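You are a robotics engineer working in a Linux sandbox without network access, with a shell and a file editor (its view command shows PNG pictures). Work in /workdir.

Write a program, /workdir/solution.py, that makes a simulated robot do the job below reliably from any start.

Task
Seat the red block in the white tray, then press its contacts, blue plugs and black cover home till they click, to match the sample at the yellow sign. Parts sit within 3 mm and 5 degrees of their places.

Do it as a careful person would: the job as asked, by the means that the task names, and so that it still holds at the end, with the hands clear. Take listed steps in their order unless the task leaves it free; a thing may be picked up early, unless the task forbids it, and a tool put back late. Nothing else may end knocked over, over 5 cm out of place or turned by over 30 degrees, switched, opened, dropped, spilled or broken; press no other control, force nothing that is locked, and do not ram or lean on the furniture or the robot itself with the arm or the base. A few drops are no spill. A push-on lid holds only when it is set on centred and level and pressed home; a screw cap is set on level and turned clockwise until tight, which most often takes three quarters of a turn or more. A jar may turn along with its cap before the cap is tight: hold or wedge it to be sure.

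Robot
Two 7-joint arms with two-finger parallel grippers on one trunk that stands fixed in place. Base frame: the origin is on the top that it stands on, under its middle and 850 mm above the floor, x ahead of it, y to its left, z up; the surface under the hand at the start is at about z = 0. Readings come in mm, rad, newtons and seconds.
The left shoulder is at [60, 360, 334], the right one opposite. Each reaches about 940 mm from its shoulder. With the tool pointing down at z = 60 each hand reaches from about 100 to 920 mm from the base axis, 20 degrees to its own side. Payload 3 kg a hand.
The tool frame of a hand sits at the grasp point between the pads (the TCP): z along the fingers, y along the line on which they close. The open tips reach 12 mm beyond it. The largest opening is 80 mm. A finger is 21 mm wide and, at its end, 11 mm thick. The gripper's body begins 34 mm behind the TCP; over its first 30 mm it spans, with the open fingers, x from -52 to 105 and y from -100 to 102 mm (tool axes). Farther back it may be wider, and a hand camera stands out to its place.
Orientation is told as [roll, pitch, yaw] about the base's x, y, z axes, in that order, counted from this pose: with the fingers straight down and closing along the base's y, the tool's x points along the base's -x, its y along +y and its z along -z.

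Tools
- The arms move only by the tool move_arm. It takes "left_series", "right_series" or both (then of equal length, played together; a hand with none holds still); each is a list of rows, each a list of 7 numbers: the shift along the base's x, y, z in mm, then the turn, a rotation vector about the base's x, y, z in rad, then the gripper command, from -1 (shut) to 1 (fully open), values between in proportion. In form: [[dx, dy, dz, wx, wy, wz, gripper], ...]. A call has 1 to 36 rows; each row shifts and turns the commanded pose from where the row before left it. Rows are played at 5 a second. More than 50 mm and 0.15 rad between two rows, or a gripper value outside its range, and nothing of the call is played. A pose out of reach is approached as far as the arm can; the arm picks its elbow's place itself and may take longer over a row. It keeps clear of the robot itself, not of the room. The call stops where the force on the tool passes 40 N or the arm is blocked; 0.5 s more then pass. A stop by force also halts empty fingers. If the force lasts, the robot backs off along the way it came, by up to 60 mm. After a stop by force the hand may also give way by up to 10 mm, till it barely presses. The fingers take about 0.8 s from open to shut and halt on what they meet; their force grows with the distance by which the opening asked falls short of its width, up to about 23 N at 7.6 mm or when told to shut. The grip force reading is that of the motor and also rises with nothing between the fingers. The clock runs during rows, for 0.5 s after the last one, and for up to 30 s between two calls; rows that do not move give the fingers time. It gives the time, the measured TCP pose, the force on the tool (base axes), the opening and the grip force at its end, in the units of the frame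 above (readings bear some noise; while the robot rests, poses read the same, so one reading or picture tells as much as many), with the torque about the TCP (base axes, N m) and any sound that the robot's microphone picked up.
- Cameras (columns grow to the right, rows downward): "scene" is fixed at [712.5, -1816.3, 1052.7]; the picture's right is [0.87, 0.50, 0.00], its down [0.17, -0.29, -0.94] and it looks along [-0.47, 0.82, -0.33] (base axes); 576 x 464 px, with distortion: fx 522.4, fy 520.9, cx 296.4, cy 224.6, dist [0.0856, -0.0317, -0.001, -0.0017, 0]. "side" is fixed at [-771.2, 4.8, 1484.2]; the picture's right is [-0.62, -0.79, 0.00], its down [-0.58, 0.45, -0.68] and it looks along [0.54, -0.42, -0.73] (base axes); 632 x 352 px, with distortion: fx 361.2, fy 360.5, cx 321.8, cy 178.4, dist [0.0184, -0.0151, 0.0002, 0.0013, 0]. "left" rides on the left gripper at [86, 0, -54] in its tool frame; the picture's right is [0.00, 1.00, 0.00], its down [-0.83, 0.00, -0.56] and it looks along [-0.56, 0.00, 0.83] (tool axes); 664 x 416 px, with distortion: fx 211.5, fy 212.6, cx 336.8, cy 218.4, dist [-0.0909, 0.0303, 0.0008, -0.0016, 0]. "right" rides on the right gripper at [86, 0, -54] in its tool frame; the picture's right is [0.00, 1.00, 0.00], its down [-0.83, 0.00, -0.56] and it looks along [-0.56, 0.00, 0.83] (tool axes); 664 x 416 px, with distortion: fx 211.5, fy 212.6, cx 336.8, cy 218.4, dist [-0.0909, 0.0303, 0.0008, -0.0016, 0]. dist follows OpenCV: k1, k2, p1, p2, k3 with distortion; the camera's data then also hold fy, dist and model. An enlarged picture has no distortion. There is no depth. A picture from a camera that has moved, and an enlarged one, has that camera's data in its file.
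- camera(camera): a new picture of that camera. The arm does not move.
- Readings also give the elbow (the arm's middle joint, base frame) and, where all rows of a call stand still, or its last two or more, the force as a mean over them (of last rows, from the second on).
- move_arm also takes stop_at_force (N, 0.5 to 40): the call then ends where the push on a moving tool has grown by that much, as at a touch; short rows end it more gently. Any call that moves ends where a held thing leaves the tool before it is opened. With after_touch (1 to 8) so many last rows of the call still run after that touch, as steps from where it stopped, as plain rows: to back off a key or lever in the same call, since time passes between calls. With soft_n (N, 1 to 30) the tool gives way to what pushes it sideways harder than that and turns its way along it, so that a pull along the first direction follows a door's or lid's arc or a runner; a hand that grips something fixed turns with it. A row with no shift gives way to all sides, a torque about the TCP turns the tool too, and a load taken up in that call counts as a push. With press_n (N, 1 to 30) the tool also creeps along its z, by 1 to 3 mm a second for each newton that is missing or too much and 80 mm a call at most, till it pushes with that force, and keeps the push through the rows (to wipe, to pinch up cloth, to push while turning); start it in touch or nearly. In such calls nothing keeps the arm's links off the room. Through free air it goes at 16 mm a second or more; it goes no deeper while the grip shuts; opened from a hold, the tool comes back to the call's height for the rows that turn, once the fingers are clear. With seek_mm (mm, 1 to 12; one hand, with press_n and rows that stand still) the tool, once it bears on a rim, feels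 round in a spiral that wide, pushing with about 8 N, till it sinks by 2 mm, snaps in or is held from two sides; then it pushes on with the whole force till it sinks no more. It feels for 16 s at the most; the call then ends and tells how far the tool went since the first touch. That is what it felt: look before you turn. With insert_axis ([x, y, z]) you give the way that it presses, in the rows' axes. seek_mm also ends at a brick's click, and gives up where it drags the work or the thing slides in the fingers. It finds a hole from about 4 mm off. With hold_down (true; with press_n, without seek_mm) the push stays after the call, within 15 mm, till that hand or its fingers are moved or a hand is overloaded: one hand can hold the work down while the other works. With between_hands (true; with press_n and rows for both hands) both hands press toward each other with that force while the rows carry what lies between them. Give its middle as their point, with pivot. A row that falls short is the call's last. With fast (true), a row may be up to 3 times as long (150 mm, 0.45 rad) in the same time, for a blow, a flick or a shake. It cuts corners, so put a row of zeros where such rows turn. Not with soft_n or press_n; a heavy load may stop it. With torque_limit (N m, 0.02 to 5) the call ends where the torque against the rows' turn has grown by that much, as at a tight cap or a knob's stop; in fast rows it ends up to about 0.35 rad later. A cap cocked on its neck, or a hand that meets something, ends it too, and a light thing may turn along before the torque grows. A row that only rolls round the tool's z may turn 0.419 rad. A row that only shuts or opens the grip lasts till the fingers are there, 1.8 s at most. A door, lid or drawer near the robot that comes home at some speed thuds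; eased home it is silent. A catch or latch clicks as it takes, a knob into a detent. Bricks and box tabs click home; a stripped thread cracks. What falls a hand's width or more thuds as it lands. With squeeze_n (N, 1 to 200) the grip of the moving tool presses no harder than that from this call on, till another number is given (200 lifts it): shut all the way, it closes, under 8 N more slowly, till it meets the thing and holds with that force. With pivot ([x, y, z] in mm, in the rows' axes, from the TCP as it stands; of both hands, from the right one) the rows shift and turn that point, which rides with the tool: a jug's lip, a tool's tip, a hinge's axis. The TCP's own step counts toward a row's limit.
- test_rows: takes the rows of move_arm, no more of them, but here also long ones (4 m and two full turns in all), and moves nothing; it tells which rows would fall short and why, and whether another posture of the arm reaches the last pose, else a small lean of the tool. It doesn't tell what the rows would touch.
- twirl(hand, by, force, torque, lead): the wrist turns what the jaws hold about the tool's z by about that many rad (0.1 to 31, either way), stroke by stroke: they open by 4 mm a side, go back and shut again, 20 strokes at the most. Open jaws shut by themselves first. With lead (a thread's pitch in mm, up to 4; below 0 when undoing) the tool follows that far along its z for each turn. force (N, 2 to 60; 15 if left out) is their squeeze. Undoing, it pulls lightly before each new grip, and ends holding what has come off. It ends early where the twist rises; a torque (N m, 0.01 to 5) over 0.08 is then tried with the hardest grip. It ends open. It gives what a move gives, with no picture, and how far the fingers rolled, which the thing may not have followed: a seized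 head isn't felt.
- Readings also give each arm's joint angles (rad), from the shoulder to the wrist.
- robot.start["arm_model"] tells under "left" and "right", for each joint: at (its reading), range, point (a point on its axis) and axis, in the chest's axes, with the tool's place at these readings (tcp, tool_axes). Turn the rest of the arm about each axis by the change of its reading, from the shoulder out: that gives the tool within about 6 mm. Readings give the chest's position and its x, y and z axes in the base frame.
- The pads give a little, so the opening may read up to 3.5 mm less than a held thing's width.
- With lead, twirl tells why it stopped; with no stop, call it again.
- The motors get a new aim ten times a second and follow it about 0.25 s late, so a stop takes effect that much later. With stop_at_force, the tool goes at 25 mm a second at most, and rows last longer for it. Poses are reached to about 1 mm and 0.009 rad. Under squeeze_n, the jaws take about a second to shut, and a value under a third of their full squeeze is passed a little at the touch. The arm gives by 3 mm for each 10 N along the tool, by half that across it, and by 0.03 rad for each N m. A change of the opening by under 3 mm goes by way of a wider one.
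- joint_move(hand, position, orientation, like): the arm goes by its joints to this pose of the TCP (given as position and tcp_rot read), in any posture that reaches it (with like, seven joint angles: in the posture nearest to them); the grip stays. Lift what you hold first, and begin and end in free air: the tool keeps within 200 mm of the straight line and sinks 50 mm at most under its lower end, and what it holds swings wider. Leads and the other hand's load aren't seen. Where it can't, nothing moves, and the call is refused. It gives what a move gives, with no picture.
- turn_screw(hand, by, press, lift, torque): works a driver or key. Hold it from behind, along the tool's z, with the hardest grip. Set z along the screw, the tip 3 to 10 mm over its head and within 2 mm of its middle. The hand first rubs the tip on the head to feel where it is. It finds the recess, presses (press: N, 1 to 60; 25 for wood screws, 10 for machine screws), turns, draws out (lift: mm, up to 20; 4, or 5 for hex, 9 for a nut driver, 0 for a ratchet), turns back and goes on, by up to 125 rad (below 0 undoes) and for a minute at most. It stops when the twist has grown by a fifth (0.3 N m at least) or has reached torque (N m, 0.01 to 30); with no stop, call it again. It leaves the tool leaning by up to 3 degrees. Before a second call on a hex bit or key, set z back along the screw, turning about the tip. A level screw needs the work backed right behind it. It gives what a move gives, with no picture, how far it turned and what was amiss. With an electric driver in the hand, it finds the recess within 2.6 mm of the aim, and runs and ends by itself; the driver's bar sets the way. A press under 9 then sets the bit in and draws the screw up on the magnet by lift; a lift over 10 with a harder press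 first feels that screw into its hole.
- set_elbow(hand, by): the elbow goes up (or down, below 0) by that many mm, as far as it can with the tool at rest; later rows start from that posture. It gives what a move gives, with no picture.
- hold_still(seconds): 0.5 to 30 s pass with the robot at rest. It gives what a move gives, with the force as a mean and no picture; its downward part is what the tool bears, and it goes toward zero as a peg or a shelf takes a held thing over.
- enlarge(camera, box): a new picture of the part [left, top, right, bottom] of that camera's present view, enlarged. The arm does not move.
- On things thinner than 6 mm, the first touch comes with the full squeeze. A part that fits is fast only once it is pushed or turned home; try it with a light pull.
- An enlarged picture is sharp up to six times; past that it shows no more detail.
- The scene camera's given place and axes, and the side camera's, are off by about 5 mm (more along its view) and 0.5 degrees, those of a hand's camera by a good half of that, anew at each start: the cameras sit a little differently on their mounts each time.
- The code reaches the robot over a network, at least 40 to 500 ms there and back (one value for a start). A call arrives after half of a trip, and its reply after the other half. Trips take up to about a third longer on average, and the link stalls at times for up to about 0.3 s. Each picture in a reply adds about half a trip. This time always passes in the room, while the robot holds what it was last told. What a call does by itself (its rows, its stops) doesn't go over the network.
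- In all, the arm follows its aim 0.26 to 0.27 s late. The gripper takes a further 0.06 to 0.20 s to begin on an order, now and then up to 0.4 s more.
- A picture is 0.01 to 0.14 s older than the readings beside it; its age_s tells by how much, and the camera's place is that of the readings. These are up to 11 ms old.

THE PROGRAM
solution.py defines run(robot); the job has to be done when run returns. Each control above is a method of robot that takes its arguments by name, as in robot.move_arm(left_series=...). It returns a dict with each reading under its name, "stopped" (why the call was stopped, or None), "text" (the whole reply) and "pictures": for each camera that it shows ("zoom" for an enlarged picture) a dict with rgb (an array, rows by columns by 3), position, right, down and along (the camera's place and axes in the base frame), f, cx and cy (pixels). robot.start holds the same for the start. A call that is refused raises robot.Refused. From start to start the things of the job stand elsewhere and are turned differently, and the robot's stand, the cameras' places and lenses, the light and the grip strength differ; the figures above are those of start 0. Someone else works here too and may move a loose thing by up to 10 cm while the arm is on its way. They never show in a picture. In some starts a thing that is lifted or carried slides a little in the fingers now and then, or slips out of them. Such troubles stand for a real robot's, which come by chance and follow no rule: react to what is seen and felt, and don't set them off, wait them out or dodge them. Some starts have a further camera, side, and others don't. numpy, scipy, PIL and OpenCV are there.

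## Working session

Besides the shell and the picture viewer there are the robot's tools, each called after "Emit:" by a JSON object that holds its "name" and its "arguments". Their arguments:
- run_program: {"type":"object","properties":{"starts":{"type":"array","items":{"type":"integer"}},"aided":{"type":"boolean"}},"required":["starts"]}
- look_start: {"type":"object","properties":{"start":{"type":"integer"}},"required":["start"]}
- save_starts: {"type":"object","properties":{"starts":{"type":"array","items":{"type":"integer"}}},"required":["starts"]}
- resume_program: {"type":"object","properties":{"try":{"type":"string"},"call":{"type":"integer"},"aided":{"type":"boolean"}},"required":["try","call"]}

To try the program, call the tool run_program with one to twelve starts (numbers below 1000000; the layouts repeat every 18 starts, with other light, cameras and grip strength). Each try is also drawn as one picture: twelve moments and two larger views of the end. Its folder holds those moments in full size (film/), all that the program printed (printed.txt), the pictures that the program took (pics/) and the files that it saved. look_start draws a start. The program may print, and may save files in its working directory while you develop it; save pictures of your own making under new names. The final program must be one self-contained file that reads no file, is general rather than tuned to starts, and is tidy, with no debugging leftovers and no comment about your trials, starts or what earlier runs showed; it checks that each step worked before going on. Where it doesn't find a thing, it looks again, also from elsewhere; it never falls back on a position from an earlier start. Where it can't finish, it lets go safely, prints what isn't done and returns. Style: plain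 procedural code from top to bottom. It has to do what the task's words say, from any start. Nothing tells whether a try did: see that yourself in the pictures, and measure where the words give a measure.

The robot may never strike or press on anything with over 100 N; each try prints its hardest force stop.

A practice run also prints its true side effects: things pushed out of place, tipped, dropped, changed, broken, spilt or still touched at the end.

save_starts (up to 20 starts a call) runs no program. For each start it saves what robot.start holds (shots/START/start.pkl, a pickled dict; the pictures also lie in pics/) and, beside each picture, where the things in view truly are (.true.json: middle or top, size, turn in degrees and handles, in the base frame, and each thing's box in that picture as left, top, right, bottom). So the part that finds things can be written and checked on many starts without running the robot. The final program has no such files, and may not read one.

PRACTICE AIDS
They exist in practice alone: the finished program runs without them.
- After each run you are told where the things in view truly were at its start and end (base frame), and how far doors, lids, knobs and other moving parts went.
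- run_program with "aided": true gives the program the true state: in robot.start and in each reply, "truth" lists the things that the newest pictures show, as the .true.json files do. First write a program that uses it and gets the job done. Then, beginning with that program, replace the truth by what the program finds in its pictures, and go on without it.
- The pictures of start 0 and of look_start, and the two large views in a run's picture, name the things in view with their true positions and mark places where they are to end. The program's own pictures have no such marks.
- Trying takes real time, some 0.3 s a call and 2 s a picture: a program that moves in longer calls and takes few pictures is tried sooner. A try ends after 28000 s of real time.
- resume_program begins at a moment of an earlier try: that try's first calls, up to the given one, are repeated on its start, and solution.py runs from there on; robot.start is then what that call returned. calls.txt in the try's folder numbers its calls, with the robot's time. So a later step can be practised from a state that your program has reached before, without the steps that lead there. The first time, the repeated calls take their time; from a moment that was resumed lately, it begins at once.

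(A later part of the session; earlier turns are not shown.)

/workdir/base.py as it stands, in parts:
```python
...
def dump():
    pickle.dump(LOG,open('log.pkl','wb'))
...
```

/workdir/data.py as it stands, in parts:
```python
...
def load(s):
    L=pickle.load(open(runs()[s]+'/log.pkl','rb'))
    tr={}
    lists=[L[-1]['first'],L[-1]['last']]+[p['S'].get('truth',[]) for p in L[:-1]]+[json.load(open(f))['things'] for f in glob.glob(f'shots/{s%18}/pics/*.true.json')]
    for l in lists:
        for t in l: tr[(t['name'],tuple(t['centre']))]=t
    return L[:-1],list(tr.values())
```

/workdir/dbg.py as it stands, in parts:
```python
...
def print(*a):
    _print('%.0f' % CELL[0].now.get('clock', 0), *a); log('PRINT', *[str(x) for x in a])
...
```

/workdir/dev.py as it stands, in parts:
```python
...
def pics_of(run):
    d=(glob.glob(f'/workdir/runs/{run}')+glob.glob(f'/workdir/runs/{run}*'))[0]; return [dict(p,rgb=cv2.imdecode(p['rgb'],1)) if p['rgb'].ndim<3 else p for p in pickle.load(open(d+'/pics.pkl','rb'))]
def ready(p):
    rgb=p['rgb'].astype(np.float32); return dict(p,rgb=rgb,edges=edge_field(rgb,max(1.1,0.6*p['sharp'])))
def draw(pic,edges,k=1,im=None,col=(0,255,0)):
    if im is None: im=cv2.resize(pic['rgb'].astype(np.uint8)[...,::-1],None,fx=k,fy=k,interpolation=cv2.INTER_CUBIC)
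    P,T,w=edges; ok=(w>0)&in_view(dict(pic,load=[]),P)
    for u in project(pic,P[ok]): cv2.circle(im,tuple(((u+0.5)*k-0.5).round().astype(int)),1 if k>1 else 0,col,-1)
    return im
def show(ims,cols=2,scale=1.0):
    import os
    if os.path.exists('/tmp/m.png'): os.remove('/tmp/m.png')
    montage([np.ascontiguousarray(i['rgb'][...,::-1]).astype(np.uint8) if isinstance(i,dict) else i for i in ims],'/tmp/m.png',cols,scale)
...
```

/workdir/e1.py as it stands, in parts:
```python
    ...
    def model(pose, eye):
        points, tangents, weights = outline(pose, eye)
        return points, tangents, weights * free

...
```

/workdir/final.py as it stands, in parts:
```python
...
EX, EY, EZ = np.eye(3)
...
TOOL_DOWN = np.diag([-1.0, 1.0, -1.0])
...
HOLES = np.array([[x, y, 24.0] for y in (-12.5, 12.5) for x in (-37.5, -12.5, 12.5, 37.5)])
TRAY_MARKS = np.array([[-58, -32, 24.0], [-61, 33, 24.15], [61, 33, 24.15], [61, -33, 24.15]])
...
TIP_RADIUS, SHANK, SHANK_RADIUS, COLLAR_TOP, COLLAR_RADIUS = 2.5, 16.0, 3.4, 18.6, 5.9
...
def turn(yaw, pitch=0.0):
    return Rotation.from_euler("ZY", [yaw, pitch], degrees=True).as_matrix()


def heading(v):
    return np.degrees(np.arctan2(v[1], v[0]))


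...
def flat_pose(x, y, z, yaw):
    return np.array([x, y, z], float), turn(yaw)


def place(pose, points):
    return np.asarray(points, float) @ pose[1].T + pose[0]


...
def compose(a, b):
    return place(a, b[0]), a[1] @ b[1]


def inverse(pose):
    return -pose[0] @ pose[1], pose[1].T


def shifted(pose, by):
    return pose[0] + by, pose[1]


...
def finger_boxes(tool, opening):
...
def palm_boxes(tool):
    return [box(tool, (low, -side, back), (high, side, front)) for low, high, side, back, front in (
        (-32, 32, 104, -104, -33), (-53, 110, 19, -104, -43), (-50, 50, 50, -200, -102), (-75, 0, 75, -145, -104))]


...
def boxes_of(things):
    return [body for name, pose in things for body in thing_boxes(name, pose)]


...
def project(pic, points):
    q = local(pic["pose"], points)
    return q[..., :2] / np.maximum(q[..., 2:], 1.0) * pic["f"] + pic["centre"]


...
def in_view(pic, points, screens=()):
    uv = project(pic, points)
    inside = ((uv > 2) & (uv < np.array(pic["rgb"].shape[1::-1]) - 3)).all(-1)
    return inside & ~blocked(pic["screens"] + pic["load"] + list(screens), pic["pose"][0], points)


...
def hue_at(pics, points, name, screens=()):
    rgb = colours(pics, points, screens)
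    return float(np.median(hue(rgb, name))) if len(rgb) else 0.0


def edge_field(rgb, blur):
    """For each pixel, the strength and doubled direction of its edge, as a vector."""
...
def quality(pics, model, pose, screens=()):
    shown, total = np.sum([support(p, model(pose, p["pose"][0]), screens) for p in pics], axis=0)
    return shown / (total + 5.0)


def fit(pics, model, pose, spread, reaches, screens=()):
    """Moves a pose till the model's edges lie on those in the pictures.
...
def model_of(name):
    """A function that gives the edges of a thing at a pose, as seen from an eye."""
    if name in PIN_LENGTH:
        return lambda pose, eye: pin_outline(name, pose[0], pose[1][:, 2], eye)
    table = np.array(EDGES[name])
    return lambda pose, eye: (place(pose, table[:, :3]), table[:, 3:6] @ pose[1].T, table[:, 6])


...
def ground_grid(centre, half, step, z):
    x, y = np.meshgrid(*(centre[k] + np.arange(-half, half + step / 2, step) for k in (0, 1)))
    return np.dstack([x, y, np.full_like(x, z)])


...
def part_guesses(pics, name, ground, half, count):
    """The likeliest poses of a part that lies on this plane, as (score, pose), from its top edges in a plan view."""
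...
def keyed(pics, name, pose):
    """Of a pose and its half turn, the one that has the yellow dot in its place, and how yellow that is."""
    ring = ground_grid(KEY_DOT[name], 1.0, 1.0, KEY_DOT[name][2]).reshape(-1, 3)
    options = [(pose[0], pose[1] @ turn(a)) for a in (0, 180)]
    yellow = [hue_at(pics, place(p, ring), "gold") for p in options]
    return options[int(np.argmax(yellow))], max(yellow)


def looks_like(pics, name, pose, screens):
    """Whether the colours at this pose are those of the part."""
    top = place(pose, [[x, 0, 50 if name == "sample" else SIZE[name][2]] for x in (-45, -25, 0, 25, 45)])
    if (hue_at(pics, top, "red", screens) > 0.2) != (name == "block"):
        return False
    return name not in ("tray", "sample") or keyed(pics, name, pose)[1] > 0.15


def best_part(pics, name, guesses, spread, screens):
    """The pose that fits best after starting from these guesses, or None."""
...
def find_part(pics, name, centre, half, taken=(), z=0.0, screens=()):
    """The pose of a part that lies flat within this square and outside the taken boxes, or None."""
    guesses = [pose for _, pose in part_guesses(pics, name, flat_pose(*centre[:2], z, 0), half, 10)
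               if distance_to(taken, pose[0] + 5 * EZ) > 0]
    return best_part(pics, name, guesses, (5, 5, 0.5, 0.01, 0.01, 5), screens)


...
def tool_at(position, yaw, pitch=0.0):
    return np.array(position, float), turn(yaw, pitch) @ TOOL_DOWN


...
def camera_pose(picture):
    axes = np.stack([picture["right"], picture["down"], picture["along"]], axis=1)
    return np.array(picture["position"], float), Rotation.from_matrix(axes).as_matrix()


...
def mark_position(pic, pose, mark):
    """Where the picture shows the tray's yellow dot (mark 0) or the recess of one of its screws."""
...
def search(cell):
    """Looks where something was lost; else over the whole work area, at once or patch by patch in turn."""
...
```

```bash
cd /workdir && ls runs/035_start5004/ && ls runs/035_start5004/pics | head -60 | tr '\n' ' ' && sed -n 60,90p runs/035_start5004/calls.txt | cut -c1-200; cat util.py | head -40
```

```text
calls.txt
film
film.png
pics
printed.txt
solution.py
000_left.json 000_left.png 000_right.json 000_right.png 000_scene.json 000_scene.png 000_side.json 000_side.png 005_zoom.json 005_zoom.png 009_zoom.json 009_zoom.png 013_zoom.json 013_zoom.png 016_zoom.json 016_zoom.png 020_zoom.json 020_zoom.png 023_zoom.json 023_zoom.png 027_zoom.json 027_zoom.png 030_zoom.json 030_zoom.png 034_zoom.json 034_zoom.png 038_zoom.json 038_zoom.png 042_zoom.json 042_zoom.png 046_zoom.json 046_zoom.png 049_zoom.json 049_zoom.png 053_zoom.json 053_zoom.png 061_zoom.json 061_zoom.png 064_zoom.json 064_zoom.png 073_zoom.json 073_zoom.png 076_zoom.json 076_zoom.png 080_zoom.json 080_zoom.png 083_zoom.json 083_zoom.png 090_zoom.json 090_zoom.png 094_zoom.json 094_zoom.png 097_zoom.json 097_zoom.png 1001_zoom.json 1001_zoom.png 1004_zoom.json 1004_zoom.png 1007_zoom.json 1007_zoom.png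 60 112.8 s test_rows
61 114.1 s move_arm
62 114.2 s enlarge
63 116.5 s test_rows
64 118.2 s move_arm
65 118.3 s enlarge
66 118.7 s test_rows
67 119.9 s move_arm
68 120.1 s enlarge
69 127.6 s set_elbow
70 134.4 s move_arm
71 134.7 s test_rows
72 140.5 s move_arm
73 140.7 s enlarge
74 141.1 s test_rows
75 147.2 s move_arm
76 147.4 s enlarge
77 147.7 s test_rows
78 150.8 s move_arm
79 150.9 s enlarge
80 151.2 s test_rows
81 152.9 s move_arm
82 153.0 s enlarge
83 155.8 s test_rows
84 158.6 s move_arm
85 158.8 s enlarge
86 159.1 s test_rows
87 165.2 s move_arm
88 165.4 s enlarge
89 165.7 s test_rows
90 169.2 s move_arm
import cv2, numpy as np, sys
def montage(files,out,cols=2,scale=1.0,labels=True):
    ims=[cv2.imread(f) if isinstance(f,str) else f for f in files]
    ims=[cv2.resize(i,None,fx=scale,fy=scale,interpolation=cv2.INTER_CUBIC if scale>1 else cv2.INTER_AREA) for i in ims]
    h=max(i.shape[0] for i in ims); w=max(i.shape[1] for i in ims)
    rows=(len(ims)+cols-1)//cols
    M=np.zeros((rows*h,cols*w,3),np.uint8)
    for k,i in enumerate(ims):
        r,c=divmod(k,cols); M[r*h:r*h+i.shape[0],c*w:c*w+i.shape[1]]=i
        if labels and isinstance(files[k],str):
            cv2.putText(M,'/'.join(files[k].split('/')[-3:]).replace('pics/',''),(c*w+3,r*h+12),0,0.4,(0,255,255),1)
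    cv2.imwrite(out,M)
if __name__=='__main__':
    montage(sys.argv[4:],sys.argv[1],int(sys.argv[2]),float(sys.argv[3]))
```

```bash
cd /workdir && P=runs/035_start5004/pics; python3 util.py /tmp/m.png 2 1.0 $P/073_zoom.png $P/076_zoom.png $P/080_zoom.png $P/083_zoom.png; cat $P/073_zoom.json
```

```text
{"position": [520.8, 84.9, 215.9], "right": [-0.4545, -0.8907, -0.0033], "down": [-0.7356, 0.3733, 0.5652], "along": [-0.5022, 0.2593, -0.8249], "f": 515.4, "cx": 133.5, "cy": 327.4, "age_s": 0.025}
```

View /tmp/m.png

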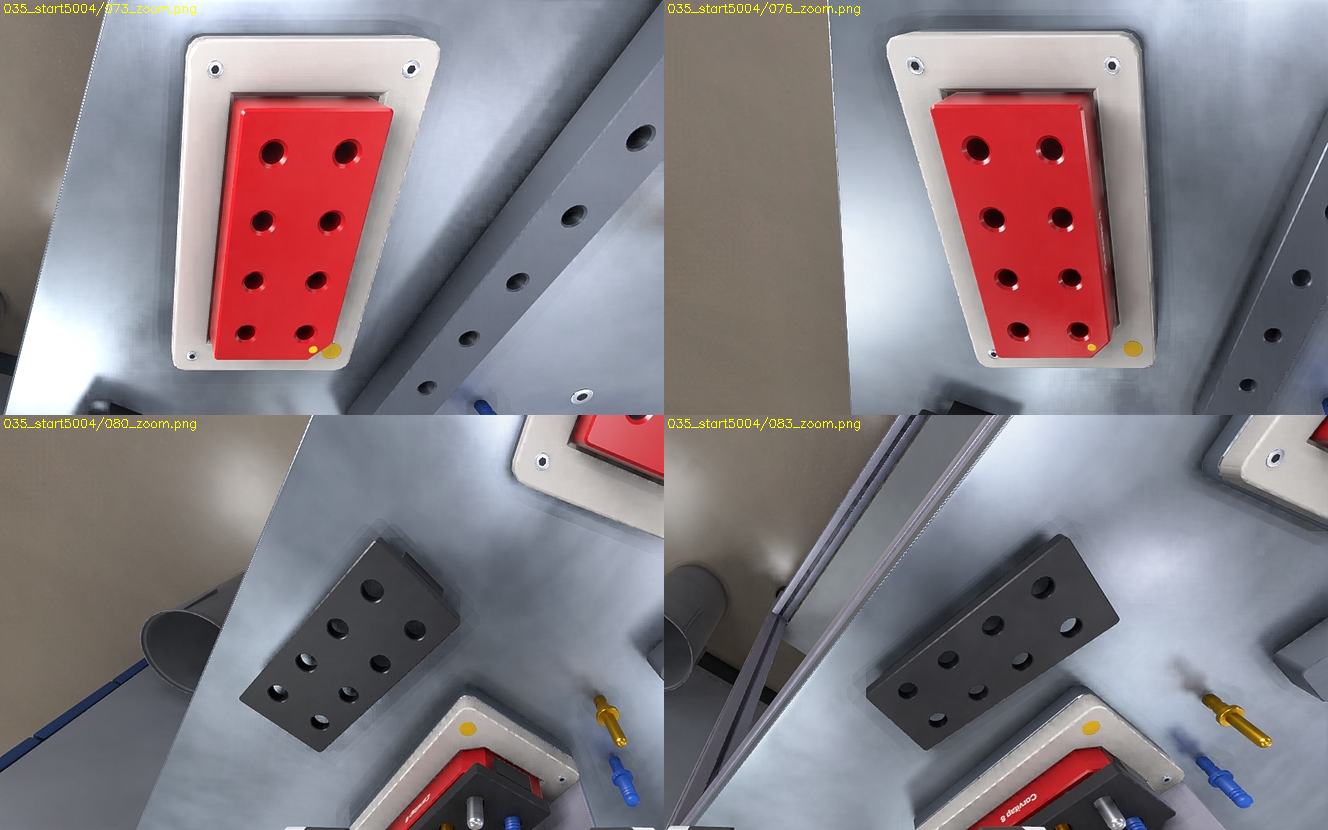

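```bash
cd /workdir && P=runs/035_start5004/pics; ls $P | grep png | sort -n | sed -n 24,34p | tr '\n' ' '; python3 util.py /tmp/m.png 2 1.0 $(ls $P | grep png | sort -n | sed -n 25,28p | sed "s#^#$P/#")
```

```text
083_zoom.png 090_zoom.png 094_zoom.png 097_zoom.png 100_zoom.png 104_zoom.png 108_zoom.png 111_zoom.png 114_zoom.png 118_zoom.png 122_zoom.png 
```

View /tmp/m.png

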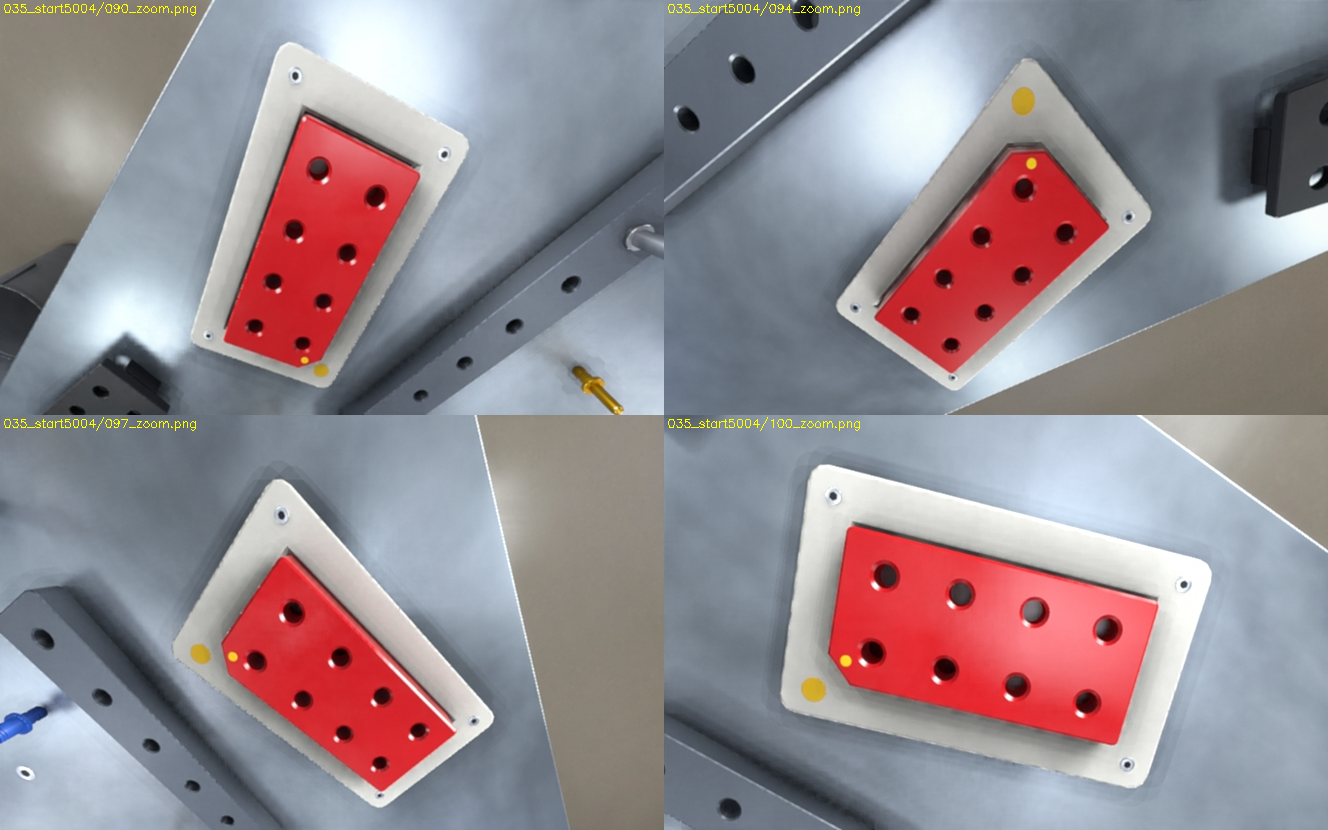

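```bash
cd /workdir && cat > y1.py <<'E'
from dev import *
import json
def load_zoom(run,n,target=None):
    j=json.load(open(f'runs/{run}/pics/{n:03d}_zoom.json')); rgb=cv2.imread(f'runs/{run}/pics/{n:03d}_zoom.png')[...,::-1].astype(np.float32)
    given=camera_pose(j); sharp=j['f']/(np.linalg.norm(target-given[0]) if target is not None else 200)
    return dict(rgb=rgb,edges=edge_field(rgb,max(1.1,0.6*sharp)),f=j['f'],centre=np.array([j['cx'],j['cy']]),given=given,pose=given,screens=[],load=[],sharp=sharp)
if __name__=='__main__':
    R='035_start5004'
    P=[load_zoom(R,n) for n in (73,76)]
    c=P[0]['given'][0]
    blk=find_part(P,'block',np.array([430,100,0.]),200,z=15.0); print(blk)
    tray=shifted(blk,-15*EZ); centre=place(tray,[0,0,24])
    screens=boxes_of([('block',blk)])
    ims=[]
    for n in (90,94,97,100):
        pic=load_zoom(R,n,centre)
        t=find_part([pic],'tray',centre,90,screens=screens)
        print(n,t and (t[0],heading(t[1][:,0]),quality([pic],model_of('tray'),t,screens)))
        t0=fit([pic],model_of('tray'),tray,(5,5,0.5,.01,.01,5),(3,2,1,1,.7),screens); print('   from known',t0[0],heading(t0[1][:,0]),quality([pic],model_of('tray'),t0,screens),looks_like([pic],'tray',t0,screens),keyed([pic],'tray',t0)[1])
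        print('   guesses',[(round(float(s)),p[0].round(),round(heading(p[1][:,0]))) for s,p in part_guesses([pic],'tray',flat_pose(*centre[:2],0,0),90,10)][:4])
        ims.append(draw(pic,model_of('tray')(t or t0,None)))
    show(ims)
E
python3 y1.py
```

```text
(array([415.44,  71.83,  13.67]), array([[ 0.89,  0.45, -0.  ],
       [-0.45,  0.89,  0.  ],
       [ 0.  , -0.  ,  1.  ]]))
90 (array([389.21,  63.63,   0.01]), np.float64(152.80773269239663), np.float64(0.42128764758046483))
   from known [415.66  71.97  -1.05] -26.85809809879971 0.5251844736102363 True 0.5961851477622986
   guesses [(86, array([405.,  78.,   0.]), 154), (66, array([389.,  64.,   0.]), 152), (47, array([459., 126.,   0.]), 152), (46, array([447., 132.,   0.]), 154)]
94 (array([409.06,  71.3 ,  -0.58]), np.float64(-27.299089167465308), np.float64(0.7201560823976776))
   from known [417.32  71.75  -1.71] -27.921163276318257 0.37346941564663316 False 0.03558674082159996
   guesses [(91, array([409.,  72.,   0.]), 152), (56, array([385.,   8.,   0.]), 154), (49, array([377.,  68.,   0.]), 64), (44, array([333., 136.,   0.]), 69)]
97 (array([412.01,  76.82,  -1.04]), np.float64(-27.030517093096616), np.float64(0.5983620399297808))
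   from known [418.52  71.55  -1.57] -28.110961525556398 0.5170335883445663 False 0.023107051849365234
   guesses [(92, array([413.,  76.,   0.]), 154), (86, array([423.,  72.,   0.]), 154), (49, array([375.,  64.,   0.]), 62), (48, array([379.,  38.,   0.]), 131)]
100 (array([337.55, 136.51,  -0.1 ]), np.float64(69.26797076663672), np.float64(0.4115032927513894))
   from known [413.86  74.97  -1.02] -26.870902631853625 0.5579473371211849 True 0.7424762845039368
   guesses [(103, array([419.,  70.,   0.]), 154), (61, array([391.,  66.,   0.]), 152), (45, array([375.,  64.,   0.]), 62), (45, array([447., 134.,   0.]), 152)]
```

View /tmp/m.png

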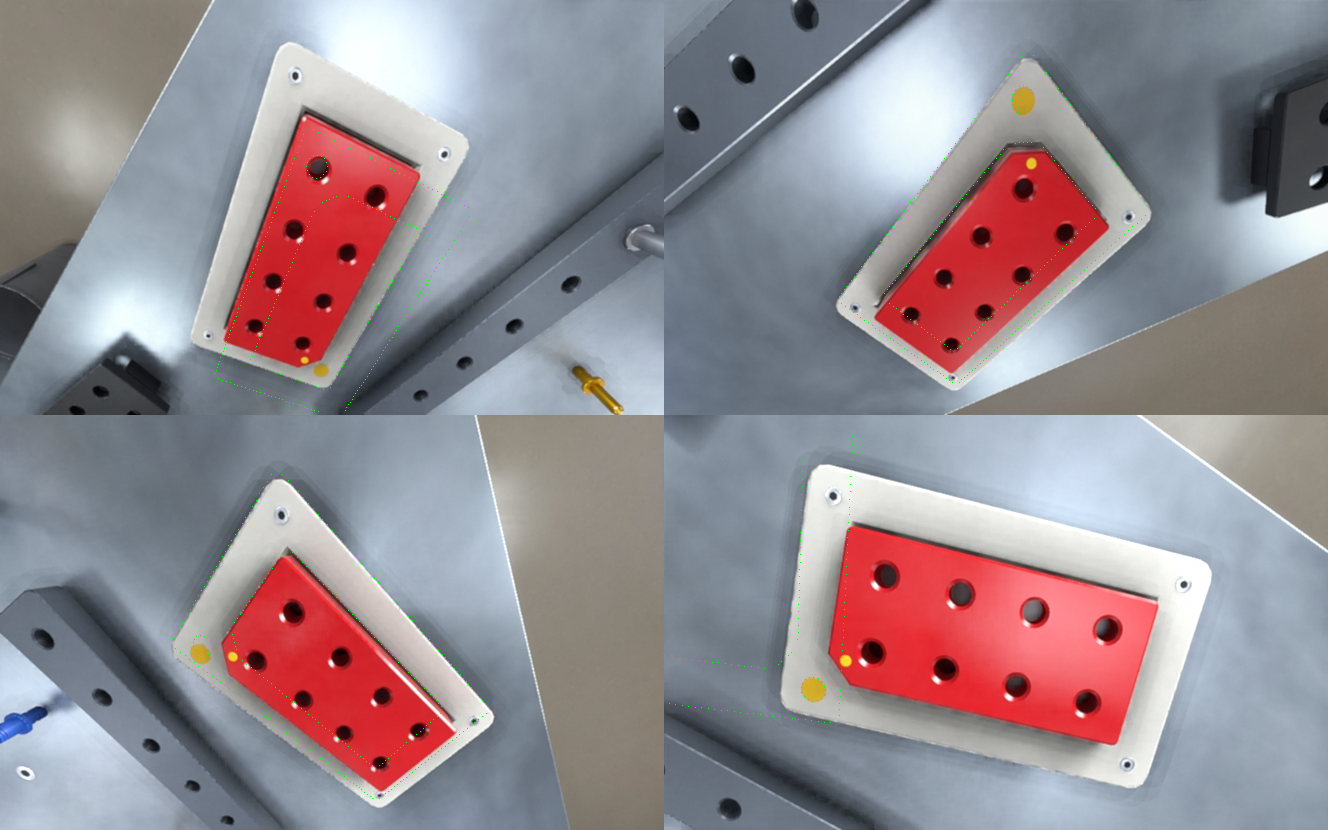

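```bash
cd /workdir && cat > y2.py <<'E'
from y1 import *
R='035_start5004'
P=[load_zoom(R,n) for n in (73,76)]
blk=find_part(P,'block',np.array([430,100,0.]),200,z=15.0)
tray=shifted(blk,-15*EZ); centre=place(tray,[0,0,24]); screens=boxes_of([('block',blk)]); m=model_of('tray')
for n in (90,100):
    pic=load_zoom(R,n,centre)
    g=part_guesses([pic],'tray',flat_pose(*centre[:2],0,0),90,10)[0][1]
    p=fit([pic],m,g,(5,5,.5,.01,.01,5),(3,2,1),screens); p=keyed([pic],'tray',p)[0]; p=fit([pic],m,p,(5,5,.5,.01,.01,5),(1.5,1,.7),screens)
    top=place(p,[[x,0,24] for x in (-45,-25,0,25,45)])
    print(n,p[0],quality([pic],m,p,screens),'red',hue_at([pic],top,'red',screens),in_view(pic,top,screens),keyed([pic],'tray',p)[1])
E
python3 y2.py; for d in runs/03[24]_*; do n=${d##*start}; echo "$((n%18)) $n $(grep -h '^ *[0-9.]* calib' $d/trace.txt | cut -c1-75 | tr '\n' '|')"; done | sort -n
```

```text
90 [406.01  77.56  -0.8 ] 0.4855109732926663 red 0.0 [False False False False False] 0.022842640057206154
100 [419.64  71.97   0.78] 0.4594628809919244 red 0.0 [False False False False False] 0.026436449959874153
0 1098   24.1 calib right <2.8 -1.1 4.7|0.1 0.0 0.0> <415.2 71.7 0.0|-27.1 0.0 0.0|
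2 1010   26.5 calib right <3.0 1.6 3.3|-0.0 -0.1 -0.1> <450.1 45.3 0.0|-54.0 0.0 0|
3 1065   26.1 calib right <0.3 -3.8 0.1|0.1 0.0 -0.0> <448.2 63.0 0.0|141.0 0.0 0.|
4 1120   44.1 calib right <-0.7 2.6 2.7|0.3 0.4 0.2> <350.2 -232.9 0.0|167.2 0.0 0| 208.2 calib left <1.0 -1.4 2.4|0.1 -0.1 -0.1> <350.8 -233.1 0.0|167.2 0.0 |
4 418   39.7 calib right <1.0 1.2 2.3|-0.0 0.1 -0.2> <350.9 -232.2 0.0|167.4 0.0 | 189.5 calib left <-2.6 -1.6 6.1|-0.0 0.2 -0.3> <348.6 -232.3 0.0|169.1 0.0|
5 401   24.5 calib right <1.5 1.8 -10.5|-0.3 -0.3 0.3> <465.6 61.5 0.0|131.9 0.0 |
6 1032   24.8 calib right <-0.6 -3.2 -1.3|0.6 -0.3 0.2> <434.0 25.6 0.0|133.3 0.0 |
6 402   22.8 calib right <-2.6 1.8 -1.5|0.1 -0.2 -0.2> <434.0 26.1 0.0|133.6 0.0 |
7 1087   28.0 calib right <3.0 2.0 1.4|0.1 -0.3 -0.1> <525.1 -22.8 0.0|121.7 0.0 0|
7 403   26.8 calib right <3.3 1.6 3.9|0.4 -0.6 -0.0> <523.6 -22.6 0.0|121.6 0.0 0|
8 404   25.7 calib right <2.3 3.6 0.3|0.3 0.2 -0.3> <499.3 71.3 0.0|134.8 0.0 0.0|
9 405   28.9 calib right <-1.7 1.3 1.0|0.0 0.1 0.1> <468.6 74.6 0.0|145.9 0.0 0.0|
10 1054   27.5 calib right <4.8 2.7 0.5|0.4 -0.3 0.1> <486.3 22.0 0.0|-143.3 0.0 0.|
10 406   25.0 calib right <-2.9 -1.3 -2.9|-0.1 0.3 0.2> <486.2 21.5 0.0|-143.0 0.0|
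11 1109   26.1 calib right <1.0 1.7 4.1|-0.2 0.3 -0.1> <432.8 63.1 0.0|-63.7 0.0 0.|
11 371   26.1 calib right <-0.8 -2.5 -0.3|-0.7 0.7 0.1> <432.5 63.2 0.0|-63.1 0.0 | 199.5 calib left <0.1 -3.4 -2.7|0.1 0.1 -0.4> <432.2 63.8 0.0|-64.1 0.0 0.|
11 407   28.4 calib right <0.4 -1.7 2.7|0.2 -0.2 -0.2> <431.5 62.5 0.0|-63.9 0.0 0|
12 408   23.5 calib right <-3.0 1.8 7.3|0.1 0.2 0.1> <466.6 35.6 0.0|139.2 0.0 0.0|
13 1021   27.7 calib right <-0.6 -0.5 3.1|0.2 0.0 0.2> <450.2 44.8 0.0|-38.6 0.0 0.|
13 409   23.9 calib right <1.2 1.3 3.9|0.3 -0.1 0.2> <450.3 45.1 0.0|-38.4 0.0 0.0|
14 1076   28.0 calib right <0.4 1.4 5.5|0.2 0.2 0.3> <464.7 42.3 0.0|136.8 0.0 0.0>|
15 1131   24.4 calib right <0.2 -0.4 6.8|-0.1 0.1 0.1> <455.3 51.8 0.0|139.9 0.0 0.| 311.7 calib left <0.3 1.1 -4.6|-0.1 -0.3 -0.3> <455.1 51.5 0.0|139.6 0.0 0|
15 429   23.2 calib right <2.6 -0.9 -2.2|0.3 -0.6 -0.2> <455.9 52.5 0.0|138.8 0.0 | 259.6 calib left <1.7 1.1 0.6|0.3 -0.1 -0.4> <455.3 52.5 0.0|139.3 0.0 0.0|
17 1043   29.2 calib right <-1.6 3.3 -8.1|0.4 -0.4 0.1> <476.6 -69.8 0.0|135.2 0.0 |
```

```bash
cd /workdir && cat > y3.py <<'E'
from y1 import *
import re,os
from multiprocessing import Pool
def old(pic,tray,screens):
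    return find_part([pic],'tray',place(tray,[0,0,24]),90,screens=screens)
def new(pic,tray,screens):
    g=[shifted(tray,by) for by in ground_grid((0,0),8,4,0.0).reshape(-1,3)]
    g+=[p for _,p in part_guesses([pic],'tray',flat_pose(*tray[0][:2],0,0),90,10)]
    return best_part([pic],'tray',g,(5,5,0.5,.01,.01,5),screens)
def new2(pic,tray,screens):
    g=[shifted(tray,by) for by in ground_grid((0,0),8,4,0.0).reshape(-1,3)]
    g+=[p for _,p in part_guesses([pic],'tray',flat_pose(*tray[0][:2],0,0),90,10)]
    return best_part([pic],'tray',g,(5,5,5,.01,.01,5),screens)
def job(d):
    out=[]
    T=open(d+'/trace.txt').read().split('\n')
    k=[i for i,l in enumerate(T) if 'calib left' in l]
    if not k or not os.path.exists(d+'/pics.pkl'): return out
    ids=[int(l.split()[2]) for l in T[:k[0]] if ' photo ' in l][-4:]
    m=re.search(r'calib left <(.*?)\|(.*?)> <(.*?)\|(.*?)>',T[k[0]])
    cp=np.array(m[1].split(),float); ce=np.array(m[2].split(),float); corr=(cp,Rotation.from_euler('ZYX',ce,degrees=True).as_matrix())
    tr=flat_pose(*np.array(m[3].split(),float),float(m[4].split()[0]))
    P=pics_of(os.path.basename(d)); rng=np.random.default_rng(1)
    for i in ids:
        p=ready(P[i]); st=p['state']
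        if 'block' not in st['parts'] or abs(st['parts']['block'][0][2]-15)>2: continue
        blk=st['parts']['block']; pins=[(kk,compose(blk,(HOLES[h]-SHANK*EZ,np.eye(3)))) for h,kk in st['seated'].items()]
        screens=boxes_of(pins+[('block',blk)]); good=dict(p,pose=compose(p['given'],corr)); uv=project(good,place(tr,TRAY_MARKS))
        for t in range(3):
            q=dict(p,pose=compose(good['pose'],(rng.normal(0,1,3)*[2.5,2.5,5],Rotation.from_rotvec(rng.normal(0,.35,3),degrees=True).as_matrix()))) if t else p
            r=[]
            for f in (old,new,new2):
                t0=time.time(); tray=f(q,st['parts']['tray'],screens); n=0
                if tray is not None:
                    tray=fit([q],model_of('tray'),tray,(3,3,5,1,1,2),(1.5,1,.7),screens)
                    for mk in np.flatnonzero(in_view(q,place(tray,TRAY_MARKS),screens)):
                        n+=np.linalg.norm(mark_position(q,tray,mk)-uv[mk])/p['sharp']<0.8
                r+=[n,time.time()-t0]
            out.append((d,i,len(pins),t,*r))
    return out
if __name__=='__main__':
    ds=[d for d in sorted(glob.glob('runs/0[23]*')) if os.path.exists(d+'/trace.txt') and 'calib left' in open(d+'/trace.txt').read()]
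    print(len(ds))
    with Pool(os.cpu_count()) as pool: R=sum(pool.map(job,ds),[])
    A=np.array([r[2:] for r in R],float); pickle.dump(R,open('/tmp/y3.pkl','wb'))
    for name,sel in (('real',A[:,1]==0),('synth',A[:,1]>0),('pins>3',A[:,0]>3)):
        print(name,sel.sum(),[(round(A[sel,k].mean(),2),int((A[sel,k]<2).sum()),round(A[sel,k+1].mean(),2)) for k in (2,4,6)])
E
nproc; OMP_NUM_THREADS=1 timeout 560 python3 y3.py
```

```text
2
23
real 72 [(np.float64(3.43), 9, np.float64(0.56)), (np.float64(3.5), 8, np.float64(1.64)), (np.float64(3.58), 6, np.float64(1.62))]
synth 144 [(np.float64(3.18), 24, np.float64(0.56)), (np.float64(3.35), 17, np.float64(1.63)), (np.float64(3.35), 18, np.float64(1.64))]
pins>3 72 [(np.float64(2.78), 20, np.float64(0.6)), (np.float64(2.79), 20, np.float64(1.78)), (np.float64(2.82), 20, np.float64(1.79))]
```

```bash
cd /workdir && python3 - <<'E'
import pickle,itertools
R=pickle.load(open('/tmp/y3.pkl','rb'))
for d,g in itertools.groupby(R,key=lambda r:r[0]):
    g=list(g); print(d,g[0][2],[[int(r[4]) for r in g if r[3]==t] for t in range(3)],[[int(r[8]) for r in g if r[3]==t] for t in range(3)])
E
```

```text
runs/025_start216 0 [[4, 4, 4, 4], [0, 4, 4, 4], [4, 4, 0, 4]] [[4, 4, 4, 4], [4, 4, 4, 4], [4, 4, 4, 4]]
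runs/025_start220 0 [[1, 4, 2, 4], [4, 4, 1, 4], [4, 4, 3, 4]] [[4, 4, 4, 2], [4, 4, 1, 4], [4, 4, 3, 4]]
runs/025_start231 4 [[4, 0, 4, 4], [4, 0, 4, 4], [4, 0, 3, 4]] [[4, 0, 4, 4], [4, 0, 4, 4], [4, 0, 3, 4]]
runs/025_start238 1 [[4, 4, 4, 4], [4, 4, 3, 4], [4, 4, 3, 4]] [[4, 4, 4, 4], [4, 4, 3, 4], [4, 4, 3, 4]]
runs/026_start288 0 [[4, 4, 0, 4], [4, 4, 0, 4], [4, 0, 0, 4]] [[4, 4, 3, 4], [4, 4, 0, 4], [4, 4, 3, 4]]
runs/026_start292 0 [[4, 4, 4, 4], [4, 4, 1, 4], [4, 4, 3, 4]] [[4, 4, 4, 4], [4, 4, 3, 4], [4, 4, 3, 4]]
runs/026_start303 5 [[4, 0, 4, 4], [4, 0, 4, 4], [4, 0, 3, 4]] [[4, 1, 4, 4], [4, 0, 4, 4], [4, 0, 3, 4]]
runs/027_start360 0 [[4, 4, 4, 4], [4, 4, 4, 4], [4, 4, 2, 4]] [[4, 4, 4, 4], [4, 4, 4, 4], [4, 4, 4, 4]]
runs/027_start364 1 [[4, 4, 4, 4], [4, 4, 1, 4], [4, 4, 3, 4]] [[4, 4, 4, 4], [4, 4, 1, 4], [4, 4, 3, 4]]
runs/027_start375 5 [[4, 0, 4, 4], [4, 0, 4, 4], [4, 0, 3, 4]] [[4, 0, 4, 4], [4, 0, 4, 4], [4, 0, 3, 4]]
runs/027_start382 0 [[4, 4, 4, 4], [4, 4, 1, 4], [4, 4, 3, 4]] [[4, 4, 4, 4], [4, 4, 1, 4], [4, 4, 3, 4]]
runs/027_start393 5 [[2, 0, 4, 4], [4, 0, 4, 4], [4, 0, 3, 4]] [[4, 0, 4, 4], [4, 1, 4, 4], [4, 0, 3, 4]]
runs/027_start400 0 [[4, 4, 4, 4], [4, 4, 3, 4], [4, 4, 3, 4]] [[4, 4, 4, 4], [4, 4, 3, 4], [4, 4, 3, 4]]
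runs/032_start371 0 [[0, 4, 4, 4], [4, 4, 3, 4], [0, 4, 3, 4]] [[4, 4, 4, 4], [4, 4, 3, 4], [4, 4, 3, 4]]
runs/032_start418 1 [[4, 2, 4, 4], [4, 2, 3, 4], [4, 2, 3, 4]] [[4, 2, 4, 4], [4, 2, 3, 4], [4, 2, 3, 4]]
runs/032_start429 5 [[4, 0, 4, 4], [4, 0, 0, 4], [4, 0, 3, 4]] [[4, 0, 4, 4], [4, 1, 0, 4], [4, 0, 3, 4]]
runs/034_start1120 1 [[4, 4, 4, 4], [4, 4, 3, 4], [4, 4, 3, 4]] [[4, 4, 4, 4], [4, 4, 3, 4], [4, 4, 3, 4]]
runs/034_start1131 5 [[4, 0, 4, 4], [4, 0, 2, 4], [4, 0, 1, 4]] [[4, 0, 2, 4], [4, 0, 2, 4], [4, 0, 1, 4]]
```

```bash
cd /workdir && cat runs/035_start5001/printed.txt; sed -n 48,135p runs/035_start5001/calls.txt | tr '\n' ';'; ls runs/035_start5001/pics | grep png | sort -n | sed -n 5,32p | tr '\n' ' '; cat test_block.py
```

```text
block: it did not go into the pocket
Done.
48 94.1 s enlarge;49 94.5 s test_rows;50 96.2 s move_arm;51 96.3 s enlarge;52 98.6 s move_arm;53 99.8 s move_arm;54 101.2 s move_arm;55 102.2 s move_arm;56 103.4 s move_arm;57 104.7 s move_arm;58 105.9 s move_arm;59 107.1 s move_arm;60 108.3 s move_arm;61 109.2 s move_arm;62 110.4 s move_arm;63 111.7 s move_arm;64 112.6 s move_arm;65 113.8 s move_arm;66 115.1 s move_arm;67 116.0 s move_arm;68 117.3 s move_arm;69 118.7 s move_arm;70 119.8 s move_arm;71 121.0 s move_arm;72 122.4 s move_arm;73 123.5 s move_arm;74 124.8 s move_arm;75 126.2 s move_arm;76 127.0 s move_arm;77 128.3 s move_arm;78 129.6 s move_arm;79 130.5 s move_arm;80 131.7 s move_arm;81 133.0 s move_arm;82 150.0 s move_arm;83 150.4 s test_rows;84 152.0 s move_arm;85 152.2 s enlarge;86 152.5 s test_rows;87 154.2 s move_arm;88 154.3 s enlarge;89 156.8 s move_arm;90 158.4 s move_arm;91 159.8 s move_arm;92 160.6 s move_arm;93 162.9 s move_arm;94 164.6 s move_arm;95 165.5 s test_rows;96 168.0 s move_arm;97 168.1 s enlarge;98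 168.4 s test_rows;99 169.7 s move_arm;100 169.8 s enlarge;101 171.6 s test_rows;102 173.5 s move_arm;103 173.6 s enlarge;104 173.9 s test_rows;105 175.2 s move_arm;106 175.3 s enlarge;107 180.0 s test_rows;108 181.7 s move_arm;109 181.8 s enlarge;110 184.0 s move_arm;111 185.1 s move_arm;112 185.3 s test_rows;113 187.2 s move_arm;114 187.4 s enlarge;115 189.5 s move_arm;116 192.2 s move_arm;117 194.2 s move_arm;118 195.5 s move_arm;119 196.3 s move_arm;120 197.6 s test_rows;121 198.6 s move_arm;122 198.8 s enlarge;123 199.1 s test_rows;124 200.3 s move_arm;125 200.5 s enlarge;126 205.1 s test_rows;127 206.8 s move_arm;128 206.9 s enlarge;129 209.2 s move_arm;130 210.4 s move_arm;131 211.0 s test_rows;132 215.9 s move_arm;133 216.1 s enlarge;134 218.3 s move_arm;135 220.6 s move_arm;004_zoom.png 008_zoom.png 012_zoom.png 015_zoom.png 019_zoom.png 022_zoom.png 026_zoom.png 029_zoom.png 032_zoom.png 037_zoom.png 041_zoom.png 045_zoom.png 048_zoom.png 052_zoom.png 058_zoom.png 062_zoom.png 102_zoom.png 105_zoom.png 116_zoom.png 119_zoom.png 122_zoom.png 125_zoom.png 129_zoom.png 134_zoom.png 143_zoom.png 146_zoom.png 150_zoom.png 155_zoom.png 
_bo = bring_over
def bring_over(cell, hand, base, height):
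    seat = _bo(cell, hand, base, height)
    a = np.random.default_rng().uniform(0, 360)
    log('OFFSET', float(a))
    return compose(seat, (turn(a) @ EX * 1.3, np.eye(3)))
def read_sample(cell): cell.pattern = []
def make_room(cell): pass
def seat_cover(cell): pass
```

```bash
cd /workdir && P=runs/035_start5001/pics; python3 util.py /tmp/m.png 2 1.0 $P/052_zoom.png $P/058_zoom.png $P/062_zoom.png $P/102_zoom.png $P/105_zoom.png $P/116_zoom.png; cat $P/058_zoom.json $P/062_zoom.json $P/102_zoom.json $P/105_zoom.json
```

```text
{"position": [317.3, 38.8, 157.9], "right": [0.6422, 0.7666, -0.0027], "down": [0.632, -0.5275, 0.5677], "along": [0.4337, -0.3663, -0.8232], "f": 501.9, "cx": -24.5, "cy": 248.6, "age_s": 0.041}{"position": [408.4, 93.9, 138.1], "right": [0.6474, 0.7622, -0.0014], "down": [0.6273, -0.5317, 0.569], "along": [0.4329, -0.3693, -0.8223], "f": 340.0, "cx": 330.6, "cy": 197.9, "age_s": 0.026}{"position": [318.5, 41.2, 154.9], "right": [0.6525, 0.7577, -0.01], "down": [0.6258, -0.5314, 0.5709], "along": [0.4272, -0.3788, -0.8209], "f": 499.5, "cx": -34.0, "cy": 244.6, "age_s": 0.034}{"position": [407.6, 90.8, 138.4], "right": [0.6523, 0.758, -0.0067], "down": [0.6273, -0.5348, 0.5661], "along": [0.4255, -0.3734, -0.8243], "f": 341.6, "cx": 333.3, "cy": 198.9, "age_s": 0.036}
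```

View /tmp/m.png

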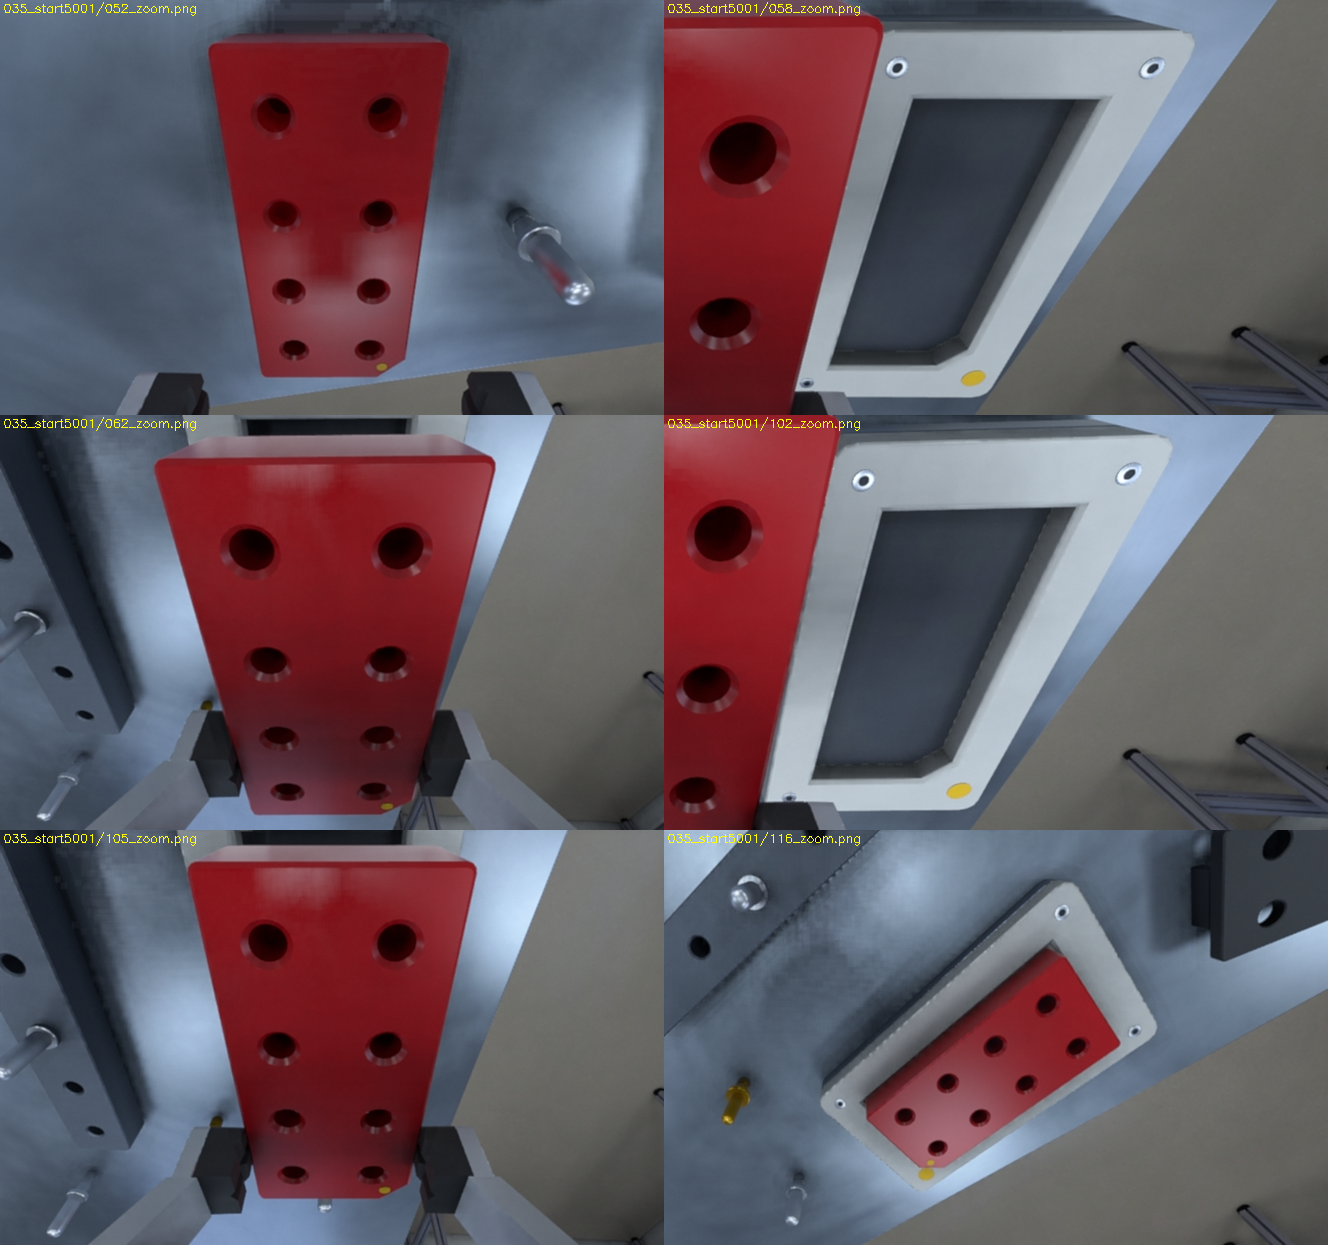

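```bash
cd /workdir && cat > y4.py <<'E'
from y1 import *
R='035_start5001'
def calib(pics,centre,yaw):
    seen=[]
    for pic in pics:
        tray=find_part([pic],'tray',centre,90); tray=fit([pic],model_of('tray'),tray,(3,3,5,1,1,2),(1.5,1,.7))
        seen+=[(pic,m,mark_position(pic,tray,m)) for m in range(4)]
    unpack=lambda x:((x[:3], Rotation.from_rotvec(x[3:6] / 1000).as_matrix()), flat_pose(*x[6:8], 0, x[8]))
    def misses(x):
        c,t=unpack(x); M=place(t,TRAY_MARKS)
        return np.r_[np.ravel([(project(dict(p,pose=compose(p['given'],c)),M[m])-uv)*np.linalg.norm(M[m]-p['given'][0])/p['f'] for p,m,uv in seen]),x[:3]/30,x[3:6]/50]
    x=np.r_[np.zeros(6),centre[:2],yaw]
    for l in ('soft_l1','cauchy'): x=least_squares(misses,x,loss=l,f_scale=.2).x
    print(x,np.abs(misses(x)).max()); return unpack(x)
c=np.array([456,52,24.])
corr,tray=calib([load_zoom(R,n,c) for n in (8,12,15,19)],c,139.5)
j=json.load(open(f'runs/{R}/pics/000_right.json')); print(j)
mount=(np.array([86,0,-54.]),Rotation.from_matrix(np.array([[0,1,0],[-.83,0,-.56],[-.56,0,.83]]).T).as_matrix())
def L(n,t):
    p=load_zoom(R,n,t); p['pose']=compose(p['given'],corr); p['tool']=compose(p['given'],inverse(mount)); p['screens']=finger_boxes(p['tool'],48)+palm_boxes(p['tool'])[:1]; return p
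F=lambda v:'%s %s'%(v[0].round(1),Rotation.from_matrix(v[1] if v[1][2,2]>0 else v[1]@TOOL_DOWN).as_euler('ZYX',degrees=True).round(1))
ims=[]
for n in (62,105):
    p=load_zoom(R,n); tool=compose(p['given'],inverse(mount)); pic=L(n,tool[0]); print('tool',F(tool))
    for yaw in (180,):
        lp=inverse(tool_at((0,0,22.5),yaw)); held=compose(tool,lp); grip=inverse(lp)[0]; model=model_of('block'); k=0; best=0
        for x,z,angle in sorted(itertools.product((0,-4,4),(0,-3,-6,-9,-12,3),range(-18,19,6)),key=np.linalg.norm):
            pose=compose(held,(grip-turn(0,angle)@grip+[x,0,z],turn(0,angle)))
            pose=fit([pic],model,pose,(2,.7,3,1,4,1),(2,1.5,1,.6,.4)); s=quality([pic],model,pose)
            if s>best+0.005: best=s; bp=pose; print(n,k,(x,z,angle),round(s,2),F(compose(inverse(tool),pose)),F(pose))
            k+=1
        ims.append(draw(pic,model(bp,None)))
for n in (58,102):
    pic=L(n,c); t=fit([pic],model_of('tray'),tray,(3,3,.1,.01,.01,2),(2.5,1.5,1,.6,.5)); print(n,F(t),quality([pic],model_of('tray'),t))
show(ims)
E
python3 y4.py
```

```text
[  0.74   1.59   0.78   2.06  -2.37   2.67 456.01  52.08 139.75] 0.3805788930692046
{'position': [502.8, -157.6, 310.6], 'right': [-0.0011, 1.0, 0.0], 'down': [0.8272, 0.0009, 0.562], 'along': [0.562, 0.0006, -0.8272], 'f': 211.5, 'cx': 336.8, 'cy': 218.4, 'fy': 212.6, 'dist': [-0.0909, 0.0303, 0.0008, -0.0016, 0], 'model': 'radial', 'age_s': 0.048}
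tool [474.4  37.8  85.1] [-40.3  -0.7  -0.1]
62 0 (0, 0, 0) 0.64 [-1.1  0.2 22.6] [179.6  -0.6   0. ] [475.6  37.   62.5] [140.    0.1   0. ]
tool [472.9  34.1  85.1] [-40.7  -0.5  -0.4]
105 0 (0, 0, 0) 0.07 [ 0.2 -0.  22.3] [-179.6   -0.1   -0. ] [472.7  34.   62.9] [138.8   0.4   0.4]
105 1 (0, -3, 0) 0.09 [-1.1 -0.4 27.5] [178.4   0.    0.2] [473.5  32.8  57.6] [140.9   0.5   0.1]
105 2 (0, 3, 0) 0.09 [ 5.2  0.3 19.4] [-179.8   -4.3    0.1] [469.2  37.6  65.6] [139.   -3.8   0.3]
105 7 (4, -3, 0) 0.24 [-2.3 -0.2 29.4] [-179.5    4.3   -0.1] [474.6  32.2  55.7] [138.8   4.7   0.5]
105 11 (0, -6, 0) 0.24 [-2.9  0.1 29.8] [-179.7    4.6   -0. ] [475.2  32.   55.3] [139.1   5.    0.4]
105 13 (0, -3, 6) 0.25 [-3.9  0.1 28.3] [-179.8    7.1   -0.1] [476.   31.4  56.9] [139.2   7.6   0.4]
105 20 (4, 0, 6) 0.29 [-4.2 -0.1 23.7] [-179.4   11.3    0.3] [476.1  31.1  61.4] [138.7  11.8   0.1]
105 21 (4, -6, 0) 0.47 [-1.2  0.2 33.3] [-179.8   -0.5    0. ] [473.9  33.1  51.8] [139.1  -0.1   0.4]
58 [456.1  51.9  -0.1] [139.7  -0.    0. ] 0.8370591674468894
102 [454.   50.2  -0. ] [141.  -0.   0.] 0.42262007760880776
```

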